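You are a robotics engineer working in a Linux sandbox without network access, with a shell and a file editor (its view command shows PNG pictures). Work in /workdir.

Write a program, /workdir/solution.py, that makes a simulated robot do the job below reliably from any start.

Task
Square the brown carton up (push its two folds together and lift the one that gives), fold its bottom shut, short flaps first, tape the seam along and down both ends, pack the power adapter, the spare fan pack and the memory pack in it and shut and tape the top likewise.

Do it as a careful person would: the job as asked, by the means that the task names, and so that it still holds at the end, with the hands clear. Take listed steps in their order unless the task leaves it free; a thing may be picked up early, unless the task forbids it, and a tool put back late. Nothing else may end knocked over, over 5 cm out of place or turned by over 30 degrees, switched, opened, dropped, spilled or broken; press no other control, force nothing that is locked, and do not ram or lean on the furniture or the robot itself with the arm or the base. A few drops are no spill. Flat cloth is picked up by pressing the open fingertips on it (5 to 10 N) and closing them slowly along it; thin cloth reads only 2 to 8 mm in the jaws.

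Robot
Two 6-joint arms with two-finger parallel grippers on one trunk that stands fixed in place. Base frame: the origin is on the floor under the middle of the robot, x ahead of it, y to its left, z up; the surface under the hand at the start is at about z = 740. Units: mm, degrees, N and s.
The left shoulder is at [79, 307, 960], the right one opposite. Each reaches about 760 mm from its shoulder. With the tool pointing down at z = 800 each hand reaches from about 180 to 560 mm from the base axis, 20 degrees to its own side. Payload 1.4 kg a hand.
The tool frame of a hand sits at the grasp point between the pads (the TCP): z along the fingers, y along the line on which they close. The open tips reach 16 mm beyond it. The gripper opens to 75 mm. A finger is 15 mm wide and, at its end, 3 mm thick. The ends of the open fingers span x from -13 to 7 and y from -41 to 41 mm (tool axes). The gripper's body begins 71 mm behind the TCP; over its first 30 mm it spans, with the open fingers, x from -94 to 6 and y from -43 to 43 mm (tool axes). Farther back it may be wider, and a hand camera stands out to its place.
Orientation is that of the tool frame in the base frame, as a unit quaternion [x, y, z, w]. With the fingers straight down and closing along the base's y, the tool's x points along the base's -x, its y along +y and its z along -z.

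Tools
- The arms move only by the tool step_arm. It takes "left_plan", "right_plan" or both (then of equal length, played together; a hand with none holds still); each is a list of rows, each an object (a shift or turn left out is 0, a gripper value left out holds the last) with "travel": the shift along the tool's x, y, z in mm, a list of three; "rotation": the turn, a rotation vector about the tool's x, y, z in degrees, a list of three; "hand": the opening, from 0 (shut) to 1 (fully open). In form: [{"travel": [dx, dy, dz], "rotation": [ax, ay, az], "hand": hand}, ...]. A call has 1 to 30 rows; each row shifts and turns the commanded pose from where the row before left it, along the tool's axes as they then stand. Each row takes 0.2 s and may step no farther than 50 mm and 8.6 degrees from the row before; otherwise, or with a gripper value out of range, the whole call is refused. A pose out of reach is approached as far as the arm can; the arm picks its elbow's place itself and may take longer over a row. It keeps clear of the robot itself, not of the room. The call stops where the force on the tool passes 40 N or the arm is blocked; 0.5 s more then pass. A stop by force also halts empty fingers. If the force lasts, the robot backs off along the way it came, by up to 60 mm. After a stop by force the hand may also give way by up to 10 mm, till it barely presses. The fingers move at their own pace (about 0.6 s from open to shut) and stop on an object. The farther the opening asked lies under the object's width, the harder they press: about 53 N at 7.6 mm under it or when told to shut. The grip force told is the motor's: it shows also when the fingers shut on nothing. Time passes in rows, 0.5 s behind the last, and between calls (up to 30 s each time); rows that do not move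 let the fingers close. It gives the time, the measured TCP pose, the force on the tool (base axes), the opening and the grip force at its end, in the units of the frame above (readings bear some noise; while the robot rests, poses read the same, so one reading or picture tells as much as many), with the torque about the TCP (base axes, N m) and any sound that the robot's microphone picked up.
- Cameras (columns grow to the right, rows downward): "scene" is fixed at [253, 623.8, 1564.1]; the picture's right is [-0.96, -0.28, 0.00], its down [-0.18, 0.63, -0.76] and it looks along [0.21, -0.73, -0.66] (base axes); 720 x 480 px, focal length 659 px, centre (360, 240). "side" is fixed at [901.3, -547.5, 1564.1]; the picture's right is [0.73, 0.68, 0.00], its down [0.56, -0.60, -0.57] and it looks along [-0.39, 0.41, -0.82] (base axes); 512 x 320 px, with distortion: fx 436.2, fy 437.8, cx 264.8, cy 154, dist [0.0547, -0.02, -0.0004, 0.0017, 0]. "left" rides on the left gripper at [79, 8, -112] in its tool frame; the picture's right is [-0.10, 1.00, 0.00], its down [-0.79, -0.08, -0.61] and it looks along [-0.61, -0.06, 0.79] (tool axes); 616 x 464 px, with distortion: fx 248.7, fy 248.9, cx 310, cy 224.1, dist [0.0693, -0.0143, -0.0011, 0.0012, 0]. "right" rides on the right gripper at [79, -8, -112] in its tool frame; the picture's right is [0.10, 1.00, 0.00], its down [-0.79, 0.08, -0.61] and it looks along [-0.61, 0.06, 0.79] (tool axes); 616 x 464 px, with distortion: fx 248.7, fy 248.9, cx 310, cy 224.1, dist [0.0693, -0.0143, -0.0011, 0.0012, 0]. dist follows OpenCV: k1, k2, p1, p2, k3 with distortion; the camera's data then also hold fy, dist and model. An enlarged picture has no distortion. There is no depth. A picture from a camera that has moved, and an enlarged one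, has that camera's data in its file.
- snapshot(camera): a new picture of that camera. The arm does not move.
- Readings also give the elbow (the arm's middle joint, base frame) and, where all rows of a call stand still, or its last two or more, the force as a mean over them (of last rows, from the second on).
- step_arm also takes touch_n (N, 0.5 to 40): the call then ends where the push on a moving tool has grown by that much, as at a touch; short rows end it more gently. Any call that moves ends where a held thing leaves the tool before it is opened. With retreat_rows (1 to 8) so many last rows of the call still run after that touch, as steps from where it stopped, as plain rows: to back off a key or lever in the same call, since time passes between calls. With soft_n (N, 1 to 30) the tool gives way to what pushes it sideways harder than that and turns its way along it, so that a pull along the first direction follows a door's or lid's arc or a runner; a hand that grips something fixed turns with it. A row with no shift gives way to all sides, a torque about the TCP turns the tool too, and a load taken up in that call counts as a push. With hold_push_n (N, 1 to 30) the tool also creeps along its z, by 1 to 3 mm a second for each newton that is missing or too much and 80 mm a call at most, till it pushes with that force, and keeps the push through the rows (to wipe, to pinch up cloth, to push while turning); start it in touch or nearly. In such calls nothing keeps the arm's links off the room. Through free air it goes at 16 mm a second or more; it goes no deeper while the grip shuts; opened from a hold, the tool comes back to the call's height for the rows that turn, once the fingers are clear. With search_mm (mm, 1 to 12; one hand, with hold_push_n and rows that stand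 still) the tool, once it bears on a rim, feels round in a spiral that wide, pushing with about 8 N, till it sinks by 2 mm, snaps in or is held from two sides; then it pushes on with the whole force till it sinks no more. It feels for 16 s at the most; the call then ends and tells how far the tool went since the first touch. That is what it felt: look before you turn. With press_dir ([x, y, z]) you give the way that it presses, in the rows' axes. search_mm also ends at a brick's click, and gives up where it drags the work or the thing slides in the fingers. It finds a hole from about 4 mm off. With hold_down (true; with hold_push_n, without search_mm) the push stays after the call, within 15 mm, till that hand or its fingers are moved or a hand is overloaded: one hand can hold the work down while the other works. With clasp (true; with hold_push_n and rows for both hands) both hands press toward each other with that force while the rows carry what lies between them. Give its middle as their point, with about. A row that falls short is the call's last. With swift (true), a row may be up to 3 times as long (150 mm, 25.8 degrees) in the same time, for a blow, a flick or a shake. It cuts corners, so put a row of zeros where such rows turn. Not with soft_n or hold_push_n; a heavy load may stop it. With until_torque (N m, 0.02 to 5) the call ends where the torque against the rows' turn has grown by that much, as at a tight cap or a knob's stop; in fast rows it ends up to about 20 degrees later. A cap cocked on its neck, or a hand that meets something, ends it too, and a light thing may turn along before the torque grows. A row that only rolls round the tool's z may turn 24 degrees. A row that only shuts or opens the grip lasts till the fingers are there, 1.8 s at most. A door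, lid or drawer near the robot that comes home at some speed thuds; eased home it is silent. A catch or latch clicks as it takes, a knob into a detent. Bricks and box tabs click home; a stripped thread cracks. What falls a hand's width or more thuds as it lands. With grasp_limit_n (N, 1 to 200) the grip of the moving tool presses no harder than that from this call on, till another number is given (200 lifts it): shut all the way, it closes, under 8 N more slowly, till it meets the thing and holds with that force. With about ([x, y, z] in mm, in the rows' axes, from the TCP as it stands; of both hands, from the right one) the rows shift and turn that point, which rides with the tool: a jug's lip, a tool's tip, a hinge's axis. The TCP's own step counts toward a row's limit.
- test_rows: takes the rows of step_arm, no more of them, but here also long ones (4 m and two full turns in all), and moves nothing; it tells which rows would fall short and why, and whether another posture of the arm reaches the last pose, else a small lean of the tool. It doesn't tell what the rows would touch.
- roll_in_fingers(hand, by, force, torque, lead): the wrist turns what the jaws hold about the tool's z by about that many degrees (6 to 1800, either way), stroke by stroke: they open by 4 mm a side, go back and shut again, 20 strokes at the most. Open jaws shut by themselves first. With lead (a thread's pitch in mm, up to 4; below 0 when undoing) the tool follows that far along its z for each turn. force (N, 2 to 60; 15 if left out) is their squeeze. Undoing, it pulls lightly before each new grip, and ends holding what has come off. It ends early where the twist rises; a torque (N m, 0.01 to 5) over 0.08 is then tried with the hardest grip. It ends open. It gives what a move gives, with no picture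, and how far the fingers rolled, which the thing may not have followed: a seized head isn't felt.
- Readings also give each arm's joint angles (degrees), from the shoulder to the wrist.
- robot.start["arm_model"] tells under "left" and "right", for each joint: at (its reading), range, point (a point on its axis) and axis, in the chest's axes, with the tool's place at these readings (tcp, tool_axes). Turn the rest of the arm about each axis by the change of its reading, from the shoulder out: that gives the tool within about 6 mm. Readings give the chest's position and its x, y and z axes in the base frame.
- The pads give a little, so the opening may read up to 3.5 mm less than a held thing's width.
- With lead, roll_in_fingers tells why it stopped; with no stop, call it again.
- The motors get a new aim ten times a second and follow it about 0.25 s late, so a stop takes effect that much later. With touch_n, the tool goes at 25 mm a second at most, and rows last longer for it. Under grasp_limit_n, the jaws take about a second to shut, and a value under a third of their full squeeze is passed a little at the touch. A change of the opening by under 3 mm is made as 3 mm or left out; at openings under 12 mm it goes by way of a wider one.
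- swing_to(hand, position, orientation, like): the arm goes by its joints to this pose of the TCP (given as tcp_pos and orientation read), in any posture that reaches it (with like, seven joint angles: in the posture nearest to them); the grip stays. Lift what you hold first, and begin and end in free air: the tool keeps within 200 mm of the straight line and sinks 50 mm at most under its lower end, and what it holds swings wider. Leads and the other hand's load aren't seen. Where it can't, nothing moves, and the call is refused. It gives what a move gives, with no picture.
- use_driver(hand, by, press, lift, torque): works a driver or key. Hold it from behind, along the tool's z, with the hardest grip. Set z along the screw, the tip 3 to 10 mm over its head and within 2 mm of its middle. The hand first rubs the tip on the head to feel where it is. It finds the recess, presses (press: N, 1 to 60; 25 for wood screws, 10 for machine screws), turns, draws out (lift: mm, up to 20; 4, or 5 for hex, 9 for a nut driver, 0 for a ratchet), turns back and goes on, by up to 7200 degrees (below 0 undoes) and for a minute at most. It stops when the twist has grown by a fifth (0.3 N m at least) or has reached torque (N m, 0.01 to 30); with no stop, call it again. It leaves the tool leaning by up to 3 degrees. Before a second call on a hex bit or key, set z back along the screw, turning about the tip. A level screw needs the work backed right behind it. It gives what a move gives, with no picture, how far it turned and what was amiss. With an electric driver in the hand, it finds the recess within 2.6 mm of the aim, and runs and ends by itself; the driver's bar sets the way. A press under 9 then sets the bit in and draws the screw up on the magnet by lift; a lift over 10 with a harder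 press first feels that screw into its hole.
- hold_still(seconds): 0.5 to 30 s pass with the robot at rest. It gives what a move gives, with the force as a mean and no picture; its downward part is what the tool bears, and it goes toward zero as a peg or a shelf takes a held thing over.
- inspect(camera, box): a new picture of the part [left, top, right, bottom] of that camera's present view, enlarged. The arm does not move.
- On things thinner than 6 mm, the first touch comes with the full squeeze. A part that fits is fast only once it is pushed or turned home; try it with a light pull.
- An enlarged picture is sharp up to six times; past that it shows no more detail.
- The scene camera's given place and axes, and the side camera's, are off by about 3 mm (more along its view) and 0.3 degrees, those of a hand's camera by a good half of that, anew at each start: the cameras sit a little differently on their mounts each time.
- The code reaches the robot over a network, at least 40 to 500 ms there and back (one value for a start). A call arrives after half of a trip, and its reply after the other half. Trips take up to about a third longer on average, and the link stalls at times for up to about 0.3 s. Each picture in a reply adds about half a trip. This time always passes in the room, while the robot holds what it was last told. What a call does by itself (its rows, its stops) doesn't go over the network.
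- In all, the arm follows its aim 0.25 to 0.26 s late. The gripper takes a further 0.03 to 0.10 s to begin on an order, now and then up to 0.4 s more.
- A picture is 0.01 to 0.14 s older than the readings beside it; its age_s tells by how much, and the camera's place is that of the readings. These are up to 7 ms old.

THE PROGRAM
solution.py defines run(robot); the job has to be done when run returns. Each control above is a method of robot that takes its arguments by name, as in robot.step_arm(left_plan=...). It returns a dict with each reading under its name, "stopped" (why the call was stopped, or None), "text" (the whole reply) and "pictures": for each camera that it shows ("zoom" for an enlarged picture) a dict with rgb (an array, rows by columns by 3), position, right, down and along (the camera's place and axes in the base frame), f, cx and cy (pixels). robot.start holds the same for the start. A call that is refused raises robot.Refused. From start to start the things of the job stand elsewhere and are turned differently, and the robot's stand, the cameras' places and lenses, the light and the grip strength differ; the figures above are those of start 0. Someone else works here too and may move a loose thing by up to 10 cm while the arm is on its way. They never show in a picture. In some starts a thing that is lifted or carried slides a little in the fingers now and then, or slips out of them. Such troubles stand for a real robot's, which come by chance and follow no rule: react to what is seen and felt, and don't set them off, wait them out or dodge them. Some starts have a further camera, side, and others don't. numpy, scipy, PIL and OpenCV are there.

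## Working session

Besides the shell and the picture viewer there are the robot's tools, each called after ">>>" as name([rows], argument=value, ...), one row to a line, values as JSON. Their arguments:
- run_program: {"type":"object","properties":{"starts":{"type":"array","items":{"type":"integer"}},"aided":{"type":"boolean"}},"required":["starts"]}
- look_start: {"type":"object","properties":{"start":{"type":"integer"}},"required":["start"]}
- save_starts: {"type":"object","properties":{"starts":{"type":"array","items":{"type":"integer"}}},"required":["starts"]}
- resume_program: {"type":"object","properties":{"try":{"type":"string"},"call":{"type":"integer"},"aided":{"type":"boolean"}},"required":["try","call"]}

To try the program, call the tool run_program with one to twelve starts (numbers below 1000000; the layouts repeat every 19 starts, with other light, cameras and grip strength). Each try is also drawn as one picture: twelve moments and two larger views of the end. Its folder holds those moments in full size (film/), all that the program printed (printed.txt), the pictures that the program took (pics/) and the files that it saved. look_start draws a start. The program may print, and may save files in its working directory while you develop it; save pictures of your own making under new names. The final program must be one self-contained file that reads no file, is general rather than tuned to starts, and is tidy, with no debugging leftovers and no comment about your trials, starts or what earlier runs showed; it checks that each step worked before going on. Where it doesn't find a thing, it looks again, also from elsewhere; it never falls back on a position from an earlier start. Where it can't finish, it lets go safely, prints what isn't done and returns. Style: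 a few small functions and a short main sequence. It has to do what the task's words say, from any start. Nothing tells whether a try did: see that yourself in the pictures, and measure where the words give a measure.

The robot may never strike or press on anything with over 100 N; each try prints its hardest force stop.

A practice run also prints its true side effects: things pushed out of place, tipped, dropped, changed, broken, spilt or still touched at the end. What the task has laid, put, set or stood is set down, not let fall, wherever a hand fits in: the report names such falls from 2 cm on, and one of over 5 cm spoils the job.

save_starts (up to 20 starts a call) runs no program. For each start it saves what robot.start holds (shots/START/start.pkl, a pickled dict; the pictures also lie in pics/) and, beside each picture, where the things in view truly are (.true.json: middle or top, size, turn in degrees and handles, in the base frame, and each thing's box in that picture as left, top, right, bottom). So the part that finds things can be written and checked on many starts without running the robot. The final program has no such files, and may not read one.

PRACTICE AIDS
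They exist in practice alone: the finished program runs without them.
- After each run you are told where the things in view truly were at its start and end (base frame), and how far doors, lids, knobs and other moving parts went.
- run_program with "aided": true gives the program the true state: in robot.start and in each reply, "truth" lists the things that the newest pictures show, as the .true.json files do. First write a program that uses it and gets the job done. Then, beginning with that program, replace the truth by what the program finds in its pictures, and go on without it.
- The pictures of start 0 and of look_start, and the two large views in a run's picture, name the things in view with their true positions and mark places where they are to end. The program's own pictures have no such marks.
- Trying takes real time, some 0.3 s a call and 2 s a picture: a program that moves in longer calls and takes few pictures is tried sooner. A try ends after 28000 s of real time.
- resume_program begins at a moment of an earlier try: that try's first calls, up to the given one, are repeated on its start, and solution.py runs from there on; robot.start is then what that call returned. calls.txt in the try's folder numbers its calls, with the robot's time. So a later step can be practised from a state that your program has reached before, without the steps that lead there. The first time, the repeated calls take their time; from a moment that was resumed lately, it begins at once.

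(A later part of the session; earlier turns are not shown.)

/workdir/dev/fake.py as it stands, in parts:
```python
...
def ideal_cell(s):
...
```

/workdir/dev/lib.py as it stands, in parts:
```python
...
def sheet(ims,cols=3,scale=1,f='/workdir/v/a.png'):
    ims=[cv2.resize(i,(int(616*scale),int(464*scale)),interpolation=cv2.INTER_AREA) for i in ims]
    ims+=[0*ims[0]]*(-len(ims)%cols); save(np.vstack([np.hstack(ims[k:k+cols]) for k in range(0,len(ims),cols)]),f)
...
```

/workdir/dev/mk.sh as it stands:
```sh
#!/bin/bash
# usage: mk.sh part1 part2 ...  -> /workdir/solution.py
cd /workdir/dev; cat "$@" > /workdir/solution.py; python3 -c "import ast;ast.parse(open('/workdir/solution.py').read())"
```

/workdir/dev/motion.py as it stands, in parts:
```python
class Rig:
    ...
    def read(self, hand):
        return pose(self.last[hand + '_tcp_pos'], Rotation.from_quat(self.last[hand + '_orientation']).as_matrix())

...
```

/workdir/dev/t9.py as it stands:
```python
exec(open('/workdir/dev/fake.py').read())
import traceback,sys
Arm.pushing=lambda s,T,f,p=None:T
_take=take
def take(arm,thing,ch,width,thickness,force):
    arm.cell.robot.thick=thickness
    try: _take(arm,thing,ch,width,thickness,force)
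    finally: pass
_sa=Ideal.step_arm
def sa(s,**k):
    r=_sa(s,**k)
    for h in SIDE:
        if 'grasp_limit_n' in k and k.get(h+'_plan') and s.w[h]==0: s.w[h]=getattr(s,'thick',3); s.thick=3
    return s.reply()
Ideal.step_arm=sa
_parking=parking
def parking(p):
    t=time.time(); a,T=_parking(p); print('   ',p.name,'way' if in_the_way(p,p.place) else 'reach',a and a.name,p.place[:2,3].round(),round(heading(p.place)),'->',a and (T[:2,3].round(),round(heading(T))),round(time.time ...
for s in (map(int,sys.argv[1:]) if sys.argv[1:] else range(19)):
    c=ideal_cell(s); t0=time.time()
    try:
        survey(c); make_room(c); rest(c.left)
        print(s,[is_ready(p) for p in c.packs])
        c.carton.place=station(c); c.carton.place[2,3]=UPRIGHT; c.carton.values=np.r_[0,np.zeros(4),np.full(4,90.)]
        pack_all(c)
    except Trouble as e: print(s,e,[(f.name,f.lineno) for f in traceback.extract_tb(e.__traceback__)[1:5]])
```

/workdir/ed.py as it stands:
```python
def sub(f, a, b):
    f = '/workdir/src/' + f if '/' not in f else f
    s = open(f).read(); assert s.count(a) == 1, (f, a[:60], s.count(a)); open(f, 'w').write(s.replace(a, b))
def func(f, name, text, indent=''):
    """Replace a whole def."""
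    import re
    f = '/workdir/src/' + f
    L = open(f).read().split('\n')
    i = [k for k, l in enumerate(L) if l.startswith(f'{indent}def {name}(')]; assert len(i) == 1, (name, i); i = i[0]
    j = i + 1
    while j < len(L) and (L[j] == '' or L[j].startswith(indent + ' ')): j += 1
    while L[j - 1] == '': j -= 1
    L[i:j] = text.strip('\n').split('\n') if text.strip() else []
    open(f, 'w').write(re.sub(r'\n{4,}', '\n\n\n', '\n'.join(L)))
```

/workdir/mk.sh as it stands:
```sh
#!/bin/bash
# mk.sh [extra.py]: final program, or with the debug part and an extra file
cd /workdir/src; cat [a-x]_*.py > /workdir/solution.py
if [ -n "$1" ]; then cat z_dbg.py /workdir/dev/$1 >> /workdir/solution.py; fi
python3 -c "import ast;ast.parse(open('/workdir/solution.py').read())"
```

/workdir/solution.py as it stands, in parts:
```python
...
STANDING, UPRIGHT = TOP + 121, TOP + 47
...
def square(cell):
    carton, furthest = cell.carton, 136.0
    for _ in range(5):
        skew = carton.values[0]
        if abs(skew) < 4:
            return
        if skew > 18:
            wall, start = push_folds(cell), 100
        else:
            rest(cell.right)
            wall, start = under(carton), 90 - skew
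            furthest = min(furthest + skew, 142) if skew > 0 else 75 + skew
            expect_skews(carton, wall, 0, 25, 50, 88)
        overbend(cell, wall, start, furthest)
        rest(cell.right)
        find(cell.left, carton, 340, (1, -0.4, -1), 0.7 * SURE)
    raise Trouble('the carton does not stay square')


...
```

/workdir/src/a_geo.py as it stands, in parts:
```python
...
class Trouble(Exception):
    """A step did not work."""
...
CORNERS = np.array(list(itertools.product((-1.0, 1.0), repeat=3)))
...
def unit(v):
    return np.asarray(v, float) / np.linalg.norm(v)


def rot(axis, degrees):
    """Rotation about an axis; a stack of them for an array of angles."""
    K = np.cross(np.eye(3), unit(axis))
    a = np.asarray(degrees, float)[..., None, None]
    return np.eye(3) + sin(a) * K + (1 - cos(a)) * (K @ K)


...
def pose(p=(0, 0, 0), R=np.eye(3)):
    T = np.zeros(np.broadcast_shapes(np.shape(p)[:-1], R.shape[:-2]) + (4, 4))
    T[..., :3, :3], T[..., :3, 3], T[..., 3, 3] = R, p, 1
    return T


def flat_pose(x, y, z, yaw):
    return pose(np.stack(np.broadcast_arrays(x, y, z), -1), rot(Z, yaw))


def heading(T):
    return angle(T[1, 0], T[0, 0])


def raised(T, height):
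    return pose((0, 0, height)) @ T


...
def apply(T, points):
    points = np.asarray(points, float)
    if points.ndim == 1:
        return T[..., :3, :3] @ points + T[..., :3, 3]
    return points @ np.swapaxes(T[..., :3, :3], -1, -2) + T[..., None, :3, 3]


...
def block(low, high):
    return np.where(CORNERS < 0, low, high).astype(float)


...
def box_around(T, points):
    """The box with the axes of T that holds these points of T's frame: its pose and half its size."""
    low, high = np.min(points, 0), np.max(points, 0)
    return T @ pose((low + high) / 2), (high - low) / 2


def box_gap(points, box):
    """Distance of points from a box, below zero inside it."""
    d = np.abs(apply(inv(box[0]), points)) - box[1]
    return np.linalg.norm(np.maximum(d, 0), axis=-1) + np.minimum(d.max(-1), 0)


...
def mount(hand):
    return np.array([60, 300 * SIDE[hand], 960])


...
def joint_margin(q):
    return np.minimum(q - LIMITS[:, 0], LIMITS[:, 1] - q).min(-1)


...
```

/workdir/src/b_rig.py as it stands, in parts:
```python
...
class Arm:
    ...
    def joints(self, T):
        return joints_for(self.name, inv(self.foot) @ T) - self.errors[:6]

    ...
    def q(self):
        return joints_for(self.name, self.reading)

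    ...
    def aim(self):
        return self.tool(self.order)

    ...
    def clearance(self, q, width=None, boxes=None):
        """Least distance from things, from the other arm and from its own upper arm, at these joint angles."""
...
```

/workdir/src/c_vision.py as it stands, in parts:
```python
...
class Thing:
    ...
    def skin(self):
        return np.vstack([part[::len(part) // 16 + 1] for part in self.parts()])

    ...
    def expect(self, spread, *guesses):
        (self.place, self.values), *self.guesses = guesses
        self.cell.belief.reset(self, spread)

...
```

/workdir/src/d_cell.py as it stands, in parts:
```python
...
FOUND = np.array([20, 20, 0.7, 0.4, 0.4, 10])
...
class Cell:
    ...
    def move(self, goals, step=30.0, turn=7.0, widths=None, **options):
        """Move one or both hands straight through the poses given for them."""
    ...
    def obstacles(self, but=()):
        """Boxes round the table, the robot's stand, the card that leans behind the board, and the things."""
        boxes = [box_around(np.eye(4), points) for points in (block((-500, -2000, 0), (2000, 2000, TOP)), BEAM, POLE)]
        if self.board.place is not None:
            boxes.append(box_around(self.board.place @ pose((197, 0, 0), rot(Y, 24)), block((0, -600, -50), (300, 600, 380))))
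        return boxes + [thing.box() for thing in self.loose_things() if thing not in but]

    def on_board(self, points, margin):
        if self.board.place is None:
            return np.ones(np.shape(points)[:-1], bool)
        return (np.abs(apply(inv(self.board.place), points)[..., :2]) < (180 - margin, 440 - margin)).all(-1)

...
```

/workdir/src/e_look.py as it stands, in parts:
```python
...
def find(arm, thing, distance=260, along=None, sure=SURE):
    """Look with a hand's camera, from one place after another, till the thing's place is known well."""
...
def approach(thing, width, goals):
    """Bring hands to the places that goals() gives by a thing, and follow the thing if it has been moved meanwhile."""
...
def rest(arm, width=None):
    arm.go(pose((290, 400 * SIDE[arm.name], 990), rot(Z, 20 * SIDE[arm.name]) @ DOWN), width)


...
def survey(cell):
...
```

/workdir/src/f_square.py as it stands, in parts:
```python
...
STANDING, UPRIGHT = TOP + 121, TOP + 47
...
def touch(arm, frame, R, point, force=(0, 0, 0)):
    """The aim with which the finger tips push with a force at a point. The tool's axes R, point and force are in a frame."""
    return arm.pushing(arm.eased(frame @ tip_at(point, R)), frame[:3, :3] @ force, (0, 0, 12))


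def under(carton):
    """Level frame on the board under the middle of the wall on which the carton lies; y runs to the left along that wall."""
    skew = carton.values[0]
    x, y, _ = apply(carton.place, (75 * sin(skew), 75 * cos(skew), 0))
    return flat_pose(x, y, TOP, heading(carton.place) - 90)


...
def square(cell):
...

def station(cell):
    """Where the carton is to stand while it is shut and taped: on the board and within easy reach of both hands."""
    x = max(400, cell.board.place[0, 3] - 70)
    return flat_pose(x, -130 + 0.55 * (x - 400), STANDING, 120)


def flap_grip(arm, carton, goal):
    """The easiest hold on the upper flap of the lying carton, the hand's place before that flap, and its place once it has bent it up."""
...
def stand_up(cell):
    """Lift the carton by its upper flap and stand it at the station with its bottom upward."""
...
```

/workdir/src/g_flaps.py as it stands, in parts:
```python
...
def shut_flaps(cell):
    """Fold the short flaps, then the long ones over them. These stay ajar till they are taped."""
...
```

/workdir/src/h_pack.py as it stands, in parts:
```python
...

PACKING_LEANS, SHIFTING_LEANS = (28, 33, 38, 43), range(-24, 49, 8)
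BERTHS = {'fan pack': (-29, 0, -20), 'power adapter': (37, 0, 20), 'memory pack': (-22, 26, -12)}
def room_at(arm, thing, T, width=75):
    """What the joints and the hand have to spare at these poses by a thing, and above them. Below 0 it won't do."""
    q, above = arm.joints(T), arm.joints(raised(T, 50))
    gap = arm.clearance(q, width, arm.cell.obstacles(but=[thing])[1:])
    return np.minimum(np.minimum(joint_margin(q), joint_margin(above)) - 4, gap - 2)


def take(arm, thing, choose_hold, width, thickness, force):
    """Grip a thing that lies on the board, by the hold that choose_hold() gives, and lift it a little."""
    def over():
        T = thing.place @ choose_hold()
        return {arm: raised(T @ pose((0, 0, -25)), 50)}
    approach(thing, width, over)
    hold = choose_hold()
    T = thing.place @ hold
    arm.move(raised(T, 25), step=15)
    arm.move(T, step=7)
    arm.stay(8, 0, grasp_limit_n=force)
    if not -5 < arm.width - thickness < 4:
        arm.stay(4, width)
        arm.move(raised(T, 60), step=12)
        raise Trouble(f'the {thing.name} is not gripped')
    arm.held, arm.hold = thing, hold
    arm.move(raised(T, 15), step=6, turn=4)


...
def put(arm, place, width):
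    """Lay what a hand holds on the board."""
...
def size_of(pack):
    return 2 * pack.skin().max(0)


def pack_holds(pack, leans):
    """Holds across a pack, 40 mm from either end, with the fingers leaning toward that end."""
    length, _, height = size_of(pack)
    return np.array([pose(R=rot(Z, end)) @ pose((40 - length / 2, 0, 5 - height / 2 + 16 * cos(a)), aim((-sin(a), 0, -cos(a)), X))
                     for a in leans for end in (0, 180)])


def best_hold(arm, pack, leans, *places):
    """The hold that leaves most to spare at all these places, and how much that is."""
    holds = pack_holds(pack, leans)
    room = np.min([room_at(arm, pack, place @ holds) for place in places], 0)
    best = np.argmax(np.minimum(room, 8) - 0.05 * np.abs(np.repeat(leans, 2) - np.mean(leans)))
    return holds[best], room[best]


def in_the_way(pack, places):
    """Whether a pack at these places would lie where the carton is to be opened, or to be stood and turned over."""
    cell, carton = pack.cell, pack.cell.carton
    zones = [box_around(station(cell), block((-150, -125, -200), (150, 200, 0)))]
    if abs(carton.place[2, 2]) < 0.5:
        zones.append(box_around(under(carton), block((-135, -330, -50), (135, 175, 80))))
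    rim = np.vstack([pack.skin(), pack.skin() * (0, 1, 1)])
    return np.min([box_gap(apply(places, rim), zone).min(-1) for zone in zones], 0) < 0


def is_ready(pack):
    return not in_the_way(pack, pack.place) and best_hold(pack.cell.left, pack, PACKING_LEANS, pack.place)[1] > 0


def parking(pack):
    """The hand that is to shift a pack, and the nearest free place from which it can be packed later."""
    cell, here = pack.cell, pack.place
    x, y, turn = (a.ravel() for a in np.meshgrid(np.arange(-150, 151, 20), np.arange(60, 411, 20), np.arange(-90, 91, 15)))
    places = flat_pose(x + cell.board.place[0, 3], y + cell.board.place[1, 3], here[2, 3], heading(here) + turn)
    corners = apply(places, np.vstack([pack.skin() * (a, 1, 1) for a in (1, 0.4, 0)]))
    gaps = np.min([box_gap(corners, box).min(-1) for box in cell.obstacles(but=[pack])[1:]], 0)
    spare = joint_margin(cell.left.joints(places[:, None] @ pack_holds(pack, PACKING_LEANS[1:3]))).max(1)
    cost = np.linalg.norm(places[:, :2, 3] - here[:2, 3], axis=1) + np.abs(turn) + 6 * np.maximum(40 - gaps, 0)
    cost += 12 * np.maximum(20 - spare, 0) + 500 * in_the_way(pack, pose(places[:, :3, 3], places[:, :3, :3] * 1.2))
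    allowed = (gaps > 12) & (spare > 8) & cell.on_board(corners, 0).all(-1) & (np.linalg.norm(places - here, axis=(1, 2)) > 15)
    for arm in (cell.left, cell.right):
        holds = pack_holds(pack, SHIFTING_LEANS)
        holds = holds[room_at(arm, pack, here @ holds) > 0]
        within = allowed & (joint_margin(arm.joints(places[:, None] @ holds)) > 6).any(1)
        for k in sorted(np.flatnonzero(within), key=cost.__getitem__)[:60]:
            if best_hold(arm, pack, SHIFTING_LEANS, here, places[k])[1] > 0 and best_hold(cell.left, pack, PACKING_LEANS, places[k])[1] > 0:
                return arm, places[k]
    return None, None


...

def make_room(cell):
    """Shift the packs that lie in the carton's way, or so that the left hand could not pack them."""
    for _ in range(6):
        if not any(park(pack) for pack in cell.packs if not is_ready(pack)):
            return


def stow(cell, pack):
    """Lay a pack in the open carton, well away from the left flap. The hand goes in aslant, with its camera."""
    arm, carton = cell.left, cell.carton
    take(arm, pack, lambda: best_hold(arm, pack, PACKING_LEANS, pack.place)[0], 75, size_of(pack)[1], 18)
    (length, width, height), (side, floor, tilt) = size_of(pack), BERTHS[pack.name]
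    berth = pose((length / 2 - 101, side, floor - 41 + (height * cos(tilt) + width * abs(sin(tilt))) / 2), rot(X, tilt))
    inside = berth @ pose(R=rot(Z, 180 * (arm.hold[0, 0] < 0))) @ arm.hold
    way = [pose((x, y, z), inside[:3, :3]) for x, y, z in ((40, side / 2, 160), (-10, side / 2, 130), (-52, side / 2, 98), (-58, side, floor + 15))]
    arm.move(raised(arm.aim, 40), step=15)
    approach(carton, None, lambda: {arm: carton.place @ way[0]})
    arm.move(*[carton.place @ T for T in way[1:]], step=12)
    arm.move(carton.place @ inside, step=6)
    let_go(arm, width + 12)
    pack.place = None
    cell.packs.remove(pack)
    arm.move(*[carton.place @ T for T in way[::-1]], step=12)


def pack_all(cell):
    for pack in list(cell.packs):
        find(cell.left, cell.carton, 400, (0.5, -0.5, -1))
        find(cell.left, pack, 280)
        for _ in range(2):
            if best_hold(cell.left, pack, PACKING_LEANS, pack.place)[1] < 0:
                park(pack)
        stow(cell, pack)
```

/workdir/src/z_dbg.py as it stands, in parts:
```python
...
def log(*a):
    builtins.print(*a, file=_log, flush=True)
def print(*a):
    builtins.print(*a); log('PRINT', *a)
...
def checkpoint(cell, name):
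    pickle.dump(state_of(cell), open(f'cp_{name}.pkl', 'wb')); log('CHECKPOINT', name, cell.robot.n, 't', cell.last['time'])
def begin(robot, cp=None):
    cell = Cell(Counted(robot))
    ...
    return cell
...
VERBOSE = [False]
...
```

```bash
cd /workdir && python3 - <<'E'
exec(open('ed.py').read())
sub('h_pack.py','(28, 33, 38, 43), range','(42, 45), range')
sub('h_pack.py','PACKING_LEANS[1:3]','PACKING_LEANS')
func('h_pack.py','park','''
def draw_near(pack):
    """Drag a pack that cannot be gripped into the open, nearer to the left hand, with a finger tip on its top."""
    arm, (length, _, height) = pack.cell.left, size_of(pack)
    toward = unit((mount('left') - pack.place[:3, 3]) * (1, 1, 0))
    corners, boxes = apply(pack.place, pack.skin()), pack.cell.obstacles(but=[pack])[1:]

    def freedom(way):
        swept = corners + np.linspace(0.3, 1, 6)[:, None, None] * way
        return min(min(box_gap(swept, box).min() for box in boxes), 25) + way @ toward / 10 - 50 * (not pack.cell.on_board(swept[-1], 0).all())
    way = max((rot(Z, turn) @ toward * far for turn in range(-75, 76, 15) for far in (70, 110)), key=freedom)
    spot = (0.2 * length * np.sign(pack.place[:3, 0] @ way), 0, height / 2)

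    def finger(shift, force=0):
        return touch(arm, np.eye(4), aim(-0.7 * toward - Z, -Z), apply(pack.place, spot) + shift, force * (0.4 * unit(way) - Z))
    approach(pack, 0, lambda: {arm: finger(45 * Z)})
    arm.move(finger(8 * Z), finger(0, 5), finger(way, 5), finger(way), finger(way + 45 * Z), step=8)
    pack.expect(FOUND, (pose(way) @ pack.place, pack.values))


def park(pack):
    arm, place = parking(pack)
    if arm is None:
        draw_near(pack)
    else:
        take(arm, pack, lambda: best_hold(arm, pack, SHIFTING_LEANS, pack.place, place)[0], 75, size_of(pack)[1], 18)
        arm.move(raised(pack.place @ arm.hold, 48), raised(place @ arm.hold, 48), step=20, turn=5)
        put(arm, place, 75)
    if arm is pack.cell.right:
        rest(arm)
    find(pack.cell.left, pack, 280)
''')
func('h_pack.py','make_room','''
def make_room(cell):
    """Shift the packs that lie in the carton's way, or so that the left hand could not pack them."""
    for _ in range(6):
        awkward = [pack for pack in cell.packs if not is_ready(pack)]
        if awkward:
            park(min(awkward, key=lambda pack: parking(pack)[0] is None))
''')
sub('h_pack.py','''    cost += 12 * np.maximum(20 - spare, 0) + 500 * in_the_way(pack, pose(places[:, :3, 3], places[:, :3, :3] * 1.2))''','''    cost += 12 * np.maximum(20 - spare, 0) + 500 * in_the_way(pack, places, 15)''')
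func('h_pack.py','in_the_way','''
def in_the_way(pack, places, margin=0):
    """Whether a pack at these places would lie where the carton is to be opened, or to be stood and turned over."""
    cell, carton = pack.cell, pack.cell.carton
    zones = [box_around(station(cell), block((-140, -115, -200), (140, 200, 0)))]
    if abs(carton.place[2, 2]) < 0.5:
        zones.append(box_around(under(carton), block((-125, -330, -50), (125, 165, 80))))
    rim = np.vstack([pack.skin(), pack.skin() * (0, 1, 1)])
    return np.min([box_gap(apply(places, rim), zone).min(-1) for zone in zones], 0) < margin
''')
E
sed -i 's/^def parking(p):/_park=park\ndef park(p):/; s/t=time.time(); a,T=_parking(p); print/t=time.time(); a,T=_parking(p); print/; s/round(time.time()-t,1)); return a,T/); _park(p)/' dev/t9.py; time python3 dev/t9.py | sed 's/np\.//g; s/array//g'
```

```text
    fan pack way left [492.   3.] 41 -> (([554.,  40.]), 41)
    power adapter way None [619. -30.] 51 -> None
    fan pack reach None [554.  40.] 41 -> None
    fan pack way left [457.  91.] 41 -> (([394., 100.]), 11)
    power adapter way right [542.  49.] 51 -> (([574.,  60.]), 36)
0 [True_, True_, True_]
    power adapter reach None [574.  60.] 36 -> None
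    power adapter way None [505.  72.] 36 -> None
0 the left hand cannot reach its aim [('pack_all', 170), ('stow', 148), ('take', 7), ('take', 21)]
    power adapter way left [510.  75.] 116 -> (([530., 140.]), 116)
1 [True_, True_, True_]
    fan pack way left [217. 118.] -30 -> (([270., 170.]), -90)
    power adapter way left [452. 132.] 3 -> (([450., 150.]), -12)
2 [True_, True_, True_]
    fan pack way left [390.  85.] -174 -> (([396., 151.]), -174)
    power adapter way left [617. 122.] 17 -> (([596., 131.]), 2)
    memory pack reach left [596. 264.] -112 -> (([576., 251.]), -157)
3 [True_, True_, True_]
    power adapter way left [544.  69.] 89 -> (([550., 100.]), 134)
4 [True_, True_, True_]
    fan pack way left [471.  53.] 15 -> (([429., 118.]), 15)
    power adapter way left [589.  81.] 3 -> (([609.,  98.]), -12)
    memory pack reach left [544. 207.] -122 -> (([529., 218.]), -167)
5 [True_, True_, True_]
    fan pack way left [301. -81.] 173 -> (([320.,  70.]), 173)
    power adapter way left [502. -68.] 3 -> (([540., -10.]), -87)
6 [True_, True_, True_]
    memory pack reach left [468.  81.] 43 -> (([500.,  70.]), -2)
    fan pack way left [297. 154.] 143 -> (([292., 199.]), 98)
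7 [True_, True_, True_]
    fan pack way left [357. -94.] 177 -> (([520.,  30.]), 177)
    power adapter way left [502. -68.] 3 -> (([260.,  50.]), -87)
    memory pack way left [350.  10.] -99 -> (([360., -10.]), -99)
    memory pack way left [360. -10.] -99 -> (([360.,  10.]), -99)
    memory pack way left [360.  10.] -99 -> (([360.,  30.]), -99)
    memory pack way left [360.  30.] -99 -> (([360.,  50.]), -99)
8 [True_, True_, False]
    fan pack reach left [520.  30.] 177 -> (([520.,  50.]), 177)
    fan pack way left [429. -16.] -25 -> (([426., 122.]), -10)
    power adapter reach None [690. -16.] 81 -> None
    power adapter way None [592.  33.] 81 -> None
    power adapter way None [509. 106.] 81 -> None
    fan pack reach None [426. 122.] -10 -> None
    power adapter way left [440. 117.] 81 -> (([466., 122.]), 21)
9 [True_, True_, True_]
    fan pack way left [318. -42.] 47 -> (([350.,  60.]), 32)
    power adapter way left [500. -30.] -85 -> (([490.,  40.]), -70)
    memory pack reach left [596.  96.] 6 -> (([570., 120.]), 21)
10 [True_, True_, True_]
    power adapter way left [552.  82.] 3 -> (([410., 220.]), 3)
11 [True_, True_, True_]
    power adapter way left [542.  14.] 3 -> (([339.,  72.]), 3)
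12 [True_, True_, True_]
    fan pack way left [398.  91.] -74 -> (([347., 117.]), -89)
    memory pack reach left [461. 189.] -162 -> (([467., 217.]), -162)
13 [True_, True_, True_]
    fan pack way left [359.  22.] -143 -> (([400.,  90.]), -143)
    power adapter way left [550.  10.] -151 -> (([560.,  70.]), -166)
    memory pack reach left [514. 159.] 32 -> (([540., 170.]), 2)
14 [True_, True_, True_]
    fan pack way left [302.  67.] -65 -> (([315., 116.]), -65)
15 [True_, True_, True_]
    power adapter way left [643.  33.] 4 -> (([424., 130.]), -56)
    memory pack reach left [549. 171.] 40 -> (([564., 150.]), 55)
    fan pack reach None [667. 137.] -120 -> None
    fan pack reach None [617.  88.] -120 -> None
    fan pack way None [515. 127.] -120 -> None
    fan pack reach None [449. 152.] -120 -> None
16 [False_, False_, True_]
    fan pack reach None [346. 191.] -120 -> None
    fan pack reach left [244. 230.] -120 -> (([564.,  50.]), -90)
    memory pack reach left [564. 150.] 55 -> (([524., 150.]), 70)
16 the left hand cannot reach its aim [('pack_all', 169), ('park', 19), ('park', 129), ('take', 7)]
    fan pack way left [333.   8.] -16 -> (([340.,  70.]), -1)
17 [True_, True_, True_]
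    fan pack way left [354.  84.] 31 -> (([350., 120.]), 16)
18 [True_, True_, True_]
real	1m16.534s
user	1m15.751s
sys	0m0.411s
```

```bash
cd /workdir && python3 - <<'E'
exec(open('ed.py').read())
func('h_pack.py','is_ready','')
func('h_pack.py','best_hold','''
def best_hold(pack, leans, *places):
    """The hold that leaves the left hand most to spare at all these places, and how much that is."""
    holds = pack_holds(pack, leans)
    room = np.min([room_at(pack.cell.left, pack, place @ holds) for place in places], 0)
    best = np.argmax(np.minimum(room, 8) - 0.05 * np.abs(np.repeat(leans, 2) - np.mean(leans)))
    return holds[best], room[best]
''')
func('h_pack.py','parking','''
def parking(pack):
    """The nearest free place to which a pack can be shifted, if possible one from which it can be packed; or None."""
    cell, arm, here = pack.cell, pack.cell.left, pack.place
    x, y, turn = (a.ravel() for a in np.meshgrid(np.arange(-150, 151, 25), np.arange(60, 411, 25), np.arange(-90, 91, 15)))
    places = flat_pose(x + cell.board.place[0, 3], y + cell.board.place[1, 3], here[2, 3], heading(here) + turn)
    corners = apply(places, np.vstack([pack.skin() * (a, 1, 1) for a in (1, 0.4, 0)]))
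    gaps = np.min([box_gap(corners, box).min(-1) for box in cell.obstacles(but=[pack])[1:]], 0)
    spare = joint_margin(arm.joints(places[:, None] @ pack_holds(pack, PACKING_LEANS))).max(1)
    cost = np.linalg.norm(places[:, :2, 3] - here[:2, 3], axis=1) + np.abs(turn) + 6 * np.maximum(45 - gaps, 0) + 12 * np.maximum(20 - spare, 0)
    holds = pack_holds(pack, SHIFTING_LEANS)
    holds = holds[room_at(arm, pack, here @ holds) > 0]
    allowed = (gaps > 15) & cell.on_board(corners, 0).all(-1) & ~in_the_way(pack, places, 12)
    allowed &= (joint_margin(arm.joints(places[:, None] @ holds)) > 6).any(1)
    places = [T for T in places[allowed][cost[allowed].argsort()[:100]] if best_hold(pack, SHIFTING_LEANS, here, T)[1] > 0]
    return max(places, key=lambda T: best_hold(pack, PACKING_LEANS, T)[1] > 4, default=None)
''')
func('h_pack.py','park','''
def park(pack):
    arm, place = pack.cell.left, parking(pack)
    if place is None:
        draw_near(pack)
    else:
        take(arm, pack, lambda: best_hold(pack, SHIFTING_LEANS, pack.place, place)[0], 75, size_of(pack)[1], 18)
        arm.move(raised(pack.place @ arm.hold, 48), raised(place @ arm.hold, 48), step=20, turn=5)
        put(arm, place, 75)
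    find(arm, pack, 280)
''')
func('h_pack.py','make_room','''
def make_room(cell):
    for _ in range(8):
        packs = [pack for pack in cell.packs if in_the_way(pack, pack.place)]
        if not packs:
            return
        park(min(packs, key=lambda pack: parking(pack) is None))
    raise Trouble('no room can be made for the carton')
''')
sub('h_pack.py','lambda: best_hold(arm, pack, PACKING_LEANS, pack.place)[0]','lambda: best_hold(pack, PACKING_LEANS, pack.place)[0]')
sub('h_pack.py','''        for _ in range(2):
            if best_hold(cell.left, pack, PACKING_LEANS, pack.place)[1] < 0:''','''        for _ in range(5):
            if best_hold(pack, PACKING_LEANS, pack.place)[1] < 0:''')
sub('h_pack.py',"for far in (70, 110))","for far in (70, 110, 150))")
sub('h_pack.py',"+ way @ toward / 10 -","+ min(way @ toward, reach - 420) / 10 -")
sub('h_pack.py',"""    toward = unit((mount('left') - pack.place[:3, 3]) * (1, 1, 0))
""","""    toward = (mount('left') - pack.place[:3, 3]) * (1, 1, 0)
    toward, reach = unit(toward), np.linalg.norm(toward)
""")
s=open('dev/t9.py').read()
import re
s=re.sub(r'def park\(p\):\n.*\n',"def park(p):\n    T=_parking(p); print(' ',p.name[:3],'way' if in_the_way(p,p.place) else 'reach',*p.place[:2,3].round().astype(int),round(heading(p.place)),'->',*(['drag'] if T is None else [*T[:2,3].round().astype(int),round(heading(T))]),end=';'); _park(p)\n",s)
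s=s.replace("print(s,[is_ready(p) for p in c.packs])","print(' |',end='')").replace("        pack_all(c)\n","        pack_all(c); print(' OK',s)\n")
open('dev/t9.py','w').write(s)
E
time python3 dev/t9.py
```

```text
  fan way 492 3 41 -> 379 80 41;  pow way 619 -30 51 -> drag;  pow way 524 26 51 -> drag;  pow way 418 -2 51 -> 579 55 36; |  pow reach 579 55 36 -> drag;  pow way 510 68 36 -> drag;0 the left hand cannot reach its aim [('pack_all', 162), ('stow', 140), ('take', 7), ('take', 21)]
  pow way 510 75 116 -> 535 130 101; | OK 1
  fan way 217 118 -30 -> 260 180 -90;  pow way 452 132 3 -> 435 155 3; | OK 2
  fan way 390 85 -174 -> 381 136 -174;  pow way 617 122 17 -> 581 136 2; | OK 3
  pow way 544 69 89 -> 560 130 89; | OK 4
  fan way 471 53 15 -> 449 103 0;  pow way 589 81 3 -> 599 128 48; | OK 5
  fan way 301 -81 173 -> 310 55 143;  pow way 502 -68 3 -> 535 5 -87; |  mem reach 468 81 43 -> 460 80 -2; OK 6
  fan way 297 154 143 -> 277 189 98; | OK 7
  fan way 357 -94 177 -> 510 55 162;  mem way 350 10 -99 -> 310 55 -99;  pow way 502 -68 3 -> drag;  pow way 354 -43 3 -> drag;  pow way 285 -55 3 -> drag;  pow way 301 13 3 -> drag; |  pow reach 307 83 3 -> drag; OK 8
  fan way 429 -16 -25 -> 431 127 -25; |  pow reach 690 -16 81 -> drag;  pow reach 627 15 81 -> drag;  pow way 575 62 81 -> drag; OK 9
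  fan way 318 -42 47 -> 335 55 32;  pow way 500 -30 -85 -> 485 30 -55; | OK 10
  pow way 552 82 3 -> 410 230 3; | OK 11
  pow way 542 14 3 -> 349 87 -42; | OK 12
  fan way 398 91 -74 -> 347 127 -89; | OK 13
  fan way 359 22 -143 -> 385 80 -143;  pow way 550 10 -151 -> 560 80 -151; |  pow reach 560 80 -151 -> drag;  pow way 411 64 -151 -> drag; OK 14
  fan way 302 67 -65 -> 305 106 -65; | OK 15
  pow way 643 33 4 -> 429 130 -56; |  fan reach 667 137 -120 -> drag;  fan way 589 59 -120 -> drag;  fan reach 453 121 -120 -> drag; OK 16
  fan way 333 8 -16 -> 410 80 -1; | OK 17
  fan way 354 84 31 -> 360 130 31; | OK 18
real	2m14.103s
user	2m12.302s
sys	0m0.321s
```

```bash
cd /workdir && cat > dev/t.py <<'E'
import sys; sys.argv=['x']
exec(open('/workdir/dev/t9.py').read().split('for s in (map')[0])
ims=[]
def draw(c,ax):
    im=np.full((464,616,3),255,np.uint8)
    P=lambda p:np.int32(np.c_[308-(p[:,1]+50)*0.8,400-(p[:,0]-200)*0.7])
    def poly(pts,col): cv2.polylines(im,[cv2.convexHull(P(pts))],True,col,1)
    poly(apply(c.board.place,c.board.skin()),(0,0,0)); poly(apply(c.carton.place,c.carton.skin()),(150,90,0))
    poly(apply(station(c),block((-140, -115, -200), (140, 200, 0))),(255,0,0))
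    if abs(c.carton.place[2,2])<0.5: poly(apply(under(c.carton),block((-125, -330, -50), (125, 165, 80))),(255,0,255))
    for p in c.packs: poly(apply(p.place,p.skin()),(0,0,255))
    cv2.putText(im,ax,(5,20),0,0.7,(0,0,0)); ims.append(im)
for s in (0,8,14):
    c=ideal_cell(s); survey(c); draw(c,str(s))
    try: make_room(c)
    except Trouble: pass
    draw(c,'room')
    rest(c.left); c.carton.place=station(c); c.carton.place[2,3]=UPRIGHT; c.carton.values=np.r_[0,np.zeros(4),np.full(4,90.)]
    p=c.packs[1]; H=pack_holds(p,PACKING_LEANS); q=c.left.joints(p.place@H); print('\n',q.round(),c.left.clearance(q,75,c.obstacles(but=[p])[1:]))
sheet(ims,2,0.8)
E
python3 dev/t.py
```

```text
  fan way 492 3 41 -> 379 80 41;  pow way 619 -30 51 -> drag;  pow way 524 26 51 -> drag;  pow way 418 -2 51 -> 579 55 36;
 [[  20.  131.  -75.  151.   56. -132.]
 [  31.   73.   41.   46.  128.   61.]
 [  19.  135.  -82.  156.   54. -135.]
 [  32.   72.   46.   42.  130.   61.]] [-34.3 -15.3 -37.7 -16.7]
  fan way 357 -94 177 -> 510 55 162;  mem way 350 10 -99 -> 310 55 -99;  pow way 502 -68 3 -> drag;  pow way 354 -43 3 -> drag;  pow way 285 -55 3 -> drag;  pow way 301 13 3 -> drag;
 [[  35.   49.   92.   74.   65. -151.]
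 [  51.   23.  140.  -12.  122.   46.]
 [  34.   52.   89.   78.   64. -152.]
 [  52.   24.  142.  -16.  125.   46.]] [-3.4 -3.4 -4.4 -4.4]
  fan way 359 22 -143 -> 385 80 -143;  pow way 550 10 -151 -> 560 80 -151;
 [[  30.   60.   69.   26.  124.   51.]
 [  19.  124.  -61.  148.   60. -141.]
 [  30.   59.   72.   22.  127.   50.]
 [  18.  129.  -69.  154.   58. -143.]] [-17.1 -23.9 -17.  -30.2]
```

View /workdir/v/a.png

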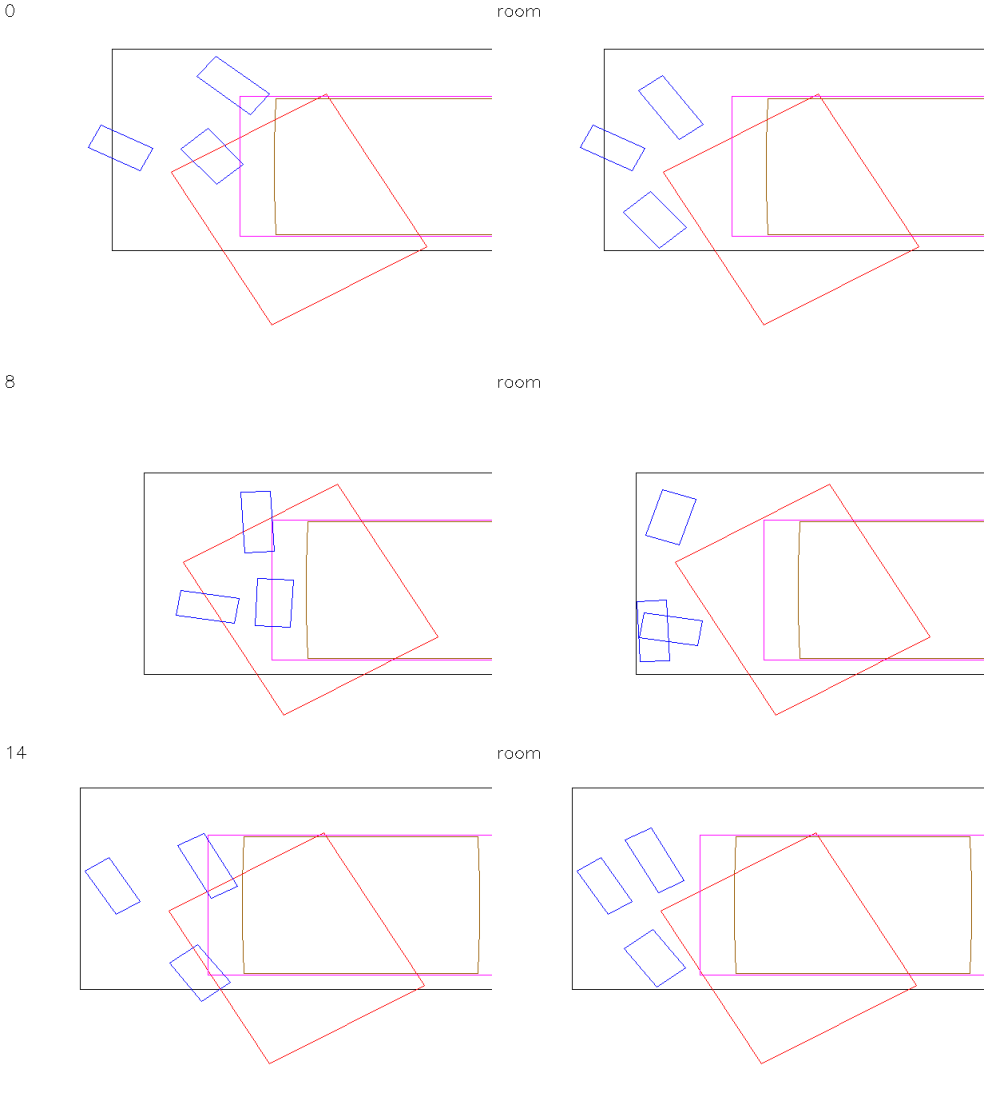

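```bash
cd /workdir && python3 - <<'E'
exec(open('ed.py').read())
func('f_square.py','station','''
def station(cell):
    """Where the carton is to stand while it is shut and taped: on the board and within easy reach of both hands."""
    x, y, _ = cell.board.place[:3, 3]
    ahead, aside = max(x - 470, 0), np.clip(-290 - y, 0, 45)
    return flat_pose(400 + ahead - 0.4 * aside, -130 + 0.55 * ahead - aside, STANDING, 120)
''')
func('h_pack.py','room_at','''
def room_at(arm, thing, T, more=()):
    """What the joints and the open hand have to spare at these poses by a thing, and above them. Below 0 it won't do."""
    q, above = arm.joints(T), arm.joints(raised(T, 50))
    gap = arm.clearance(q, 75, [*arm.cell.obstacles(but=[thing])[1:], *more])
    return np.minimum(np.minimum(joint_margin(q), joint_margin(above)) - 4, gap - 2)
''')
func('h_pack.py','in_the_way','''
def in_the_way(pack, places):
    """How far a pack at these places would reach in where the carton is to be opened, or to be stood and turned over."""
    cell, carton = pack.cell, pack.cell.carton
    zones = [box_around(station(cell), block((-135, -115, -400), (135, 150, 0)))]
    if abs(carton.place[2, 2]) < 0.5:
        zones.append(box_around(under(carton), block((-125, -330, -200), (125, 165, 200))))
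    rim = np.vstack([pack.skin(), pack.skin() * (0, 1, 1)])
    return -np.min([box_gap(apply(places, rim), zone).min(-1) for zone in zones], 0)
''')
func('h_pack.py','parking','''
def parking(pack):
    """The best free place to which a pack can be shifted, to be packed from there; None if it can't be gripped."""
    cell, arm, here = pack.cell, pack.cell.left, pack.place
    x, y, turn = (a.ravel() for a in np.meshgrid(np.arange(-150, 151, 25), np.arange(60, 411, 25), np.arange(-90, 91, 15)))
    places = flat_pose(x + cell.board.place[0, 3], y + cell.board.place[1, 3], here[2, 3], heading(here) + turn)
    corners = apply(places, np.vstack([pack.skin() * (a, 1, 1) for a in (1, 0.4, 0)]))
    gaps = np.min([box_gap(corners, box).min(-1) for box in cell.obstacles(but=[pack])[1:]], 0)
    holds, last_holds = pack_holds(pack, SHIFTING_LEANS), pack_holds(pack, PACKING_LEANS)
    holds = holds[room_at(arm, pack, here @ holds) > 0]
    spare = joint_margin(arm.joints(places[:, None] @ last_holds)).max(1)
    cost = np.linalg.norm(places[:, :2, 3] - here[:2, 3], axis=1) + np.abs(turn) + 6 * np.maximum(45 - gaps, 0)
    cost += 6 * np.maximum(45 - spare, 0) + 30 * np.maximum(in_the_way(pack, places) + 12, 0)
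    allowed = (gaps > 15) & cell.on_board(corners, -12).all(-1) & (joint_margin(arm.joints(places[:, None] @ holds)) > 6).any(1)
    best = [k for k in sorted(np.flatnonzero(allowed), key=cost.__getitem__)[:150] if room_at(arm, pack, places[k] @ holds).max() > 0]
    carton = box_around(station(cell), CORNERS * (120, 90, 121))
    return places[min(best, key=lambda k: cost[k] + 250 * (room_at(arm, pack, places[k] @ last_holds, [carton]).max() < 4))] if best else None
''')
sub('h_pack.py',"if in_the_way(pack, pack.place)]","if in_the_way(pack, pack.place) > 0]")
sub('h_pack.py',"    for _ in range(8):\n        packs","    for _ in range(6):\n        packs")
sub('h_pack.py',"    raise Trouble('no room can be made for the carton')\n","")
s=open('dev/t9.py').read().replace("'way' if in_the_way(p,p.place) else","'way' if in_the_way(p,p.place)>0 else")
open('dev/t9.py','w').write(s)
E
(for k in "0 1 2 3 4" "5 6 7 8 9" "10 11 12 13 14" "15 16 17 18"; do python3 dev/t9.py $k > "/tmp/o_${k%% *}" & done; wait; cat /tmp/o_0 /tmp/o_5 /tmp/o_10 /tmp/o_15); nproc
```

```text
  fan way 492 3 41 -> 379 80 26;  pow way 619 -30 51 -> drag;  pow way 524 26 51 -> drag;  pow way 463 -8 51 -> 604 80 6; |0 the left hand cannot reach its aim [('pack_all', 162), ('stow', 140), ('take', 7), ('take', 21)]
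  pow way 510 75 116 -> 535 105 146; | OK 1
  fan way 217 118 -30 -> 310 180 -90;  pow way 452 132 3 -> 460 155 -42; | OK 2
  fan way 390 85 -174 -> 431 136 -174;  pow way 617 122 17 -> 606 136 2; | OK 3
  pow way 544 69 89 -> 560 105 134; | OK 4
  fan way 471 53 15 -> 449 103 0;  pow way 589 81 3 -> 624 103 3; | OK 5
  fan way 301 -81 173 -> 335 30 -172;  pow way 502 -68 3 -> 510 -20 -27; | OK 6
  fan way 297 154 143 -> 277 189 83; | OK 7
  fan way 357 -94 177 -> 460 55 177;  pow way 502 -68 3 -> 260 5 -87;  mem way 350 10 -99 -> 360 55 -99; | OK 8
  fan way 429 -16 -25 -> 431 127 -25; |  pow reach 690 -16 81 -> drag;  pow reach 627 15 81 -> drag;  pow way 575 62 81 -> drag; OK 9
  fan way 318 -42 47 -> 310 55 77;  pow way 500 -30 -85 -> 485 55 -70; | OK 10
  pow way 552 82 3 -> 410 180 -72; | OK 11
  pow way 542 14 3 -> 324 37 18; | OK 12
  fan way 398 91 -74 -> 347 127 -89; | OK 13
  fan way 359 22 -143 -> 385 80 -158;  pow way 550 10 -151 -> 585 55 164; | OK 14
  fan way 302 67 -65 -> 355 106 -80; | OK 15
  pow way 643 33 4 -> 429 130 -56; |  fan reach 667 137 -120 -> drag;  fan way 589 59 -120 -> drag;  fan reach 453 121 -120 -> drag; OK 16
  fan way 333 8 -16 -> 335 55 -1; | OK 17
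  fan way 354 84 31 -> 360 130 31; | OK 18
2
```

```bash
cd /workdir && sed -n '19,22p;138,141p;160,163p' src/h_pack.py; cat > dev/t.py <<'E'
import sys; sys.argv=['x']
exec(open('/workdir/dev/t9.py').read().split('for s in (map')[0])
c=ideal_cell(0); survey(c); make_room(c)
rest(c.left); c.carton.place=station(c); c.carton.place[2,3]=UPRIGHT; c.carton.values=np.r_[0,np.zeros(4),np.full(4,90.)]
try: pack_all(c)
except Trouble as e:
    traceback.print_exc(limit=-4)
    p=c.packs[0]; H=pack_holds(p,PACKING_LEANS); q=c.left.joints(p.place@H); print('\n',p.name,q.round(),room_at(c.left,p,p.place@H), best_hold(p,PACKING_LEANS,p.place))
E
python3 dev/t.py
```

```text
        T = thing.place @ choose_hold()
        return {arm: raised(T @ pose((0, 0, -25)), 50)}
    approach(thing, width, over)
    hold = choose_hold()
    """Lay a pack in the open carton, well away from the left flap. The hand goes in aslant, with its camera."""
    arm, carton = cell.left, cell.carton
    take(arm, pack, lambda: best_hold(pack, PACKING_LEANS, pack.place)[0], 75, size_of(pack)[1], 18)
    (length, width, height), (side, floor, tilt) = size_of(pack), BERTHS[pack.name]
            if best_hold(pack, PACKING_LEANS, pack.place)[1] < 0:
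                park(pack)
        stow(cell, pack)
  fan way 492 3 41 -> 379 80 26;  pow way 619 -30 51 -> drag;  pow way 524 26 51 -> drag;  pow way 463 -8 51 -> 604 80 6;
 memory pack [[  11.   67.   53.   74.   50. -112.]
 [  28.   57.   73.   51.  131.   91.]
 [  10.   70.   50.   77.   47. -114.]
 [  29.   58.   72.   51.  134.   93.]] [  2.3 -10.9  -0.6 -12.1] (array([[ 0.7,  0. , -0.7, -6. ],
       [ 0. , -1. ,  0. ,  0. ],
       [-0.7,  0. , -0.7,  6.9],
       [ 0. ,  0. ,  0. ,  1. ]]), np.float64(2.286701995430775))Traceback (most recent call last):
  File "/workdir/src/e_look.py", line 78, in approach
    arm.go(T, width)
    ~~~~~~^^^^^^^^^^
  File "/workdir/src/b_rig.py", line 112, in go
    self.cell.play({self: paced(self, route(self, self.joints(T)))}, {self: width})
    ~~~~~~~~~~~~~~^^^^^^^^^^^^^^^^^^^^^^^^^^^^^^^^^^^^^^^^^^^^^^^^^^^^^^^^^^^^^^^^^
  File "/workdir/src/d_cell.py", line 34, in play
    plans = {arm.name + '_plan': arm.rows(path[first:first + 30], widths.get(arm)) for arm, path in paths.items()}
                                 ~~~~~~~~^^^^^^^^^^^^^^^^^^^^^^^^^^^^^^^^^^^^^^^^^
  File "/workdir/src/b_rig.py", line 93, in rows
    raise Trouble(f'the {self.name} hand cannot reach its aim')
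Trouble: the left hand cannot reach its aim
```

```bash
cd /workdir && python3 - <<'E'
exec(open('ed.py').read())
sub('h_pack.py',"arm.joints(raised(T, 50))","arm.joints(raised(T, 60))")
sub('h_pack.py',"""    def over():
        T = thing.place @ choose_hold()
        return {arm: raised(T @ pose((0, 0, -25)), 50)}
    approach(thing, width, over)
""","""    approach(thing, width, lambda: {arm: raised(thing.place @ choose_hold(), 60)})
""")
sub('h_pack.py',"    arm.move(raised(T, 25), step=15)\n    arm.move(T, step=7)","    arm.move(raised(T, 38), step=15)\n    arm.move(T, step=8)")
E
python3 dev/t9.py 0
cat > dev/x2.py <<'E'
def run(robot):
    cell = begin(robot)
    try:
        survey(cell); checkpoint(cell, 'surveyed'); VERBOSE[0] = True
        make_room(cell); checkpoint(cell, 'room')
        square(cell); checkpoint(cell, 'square')
        stand_up(cell); checkpoint(cell, 'standing')
        shut_flaps(cell); checkpoint(cell, 'shut')
    except Exception: log(traceback.format_exc())
E
./mk.sh x2.py
```

```text
  fan way 492 3 41 -> 379 80 26;  pow way 619 -30 51 -> drag;  pow way 524 26 51 -> drag;  pow way 463 -8 51 -> 604 80 6; | OK 0
```

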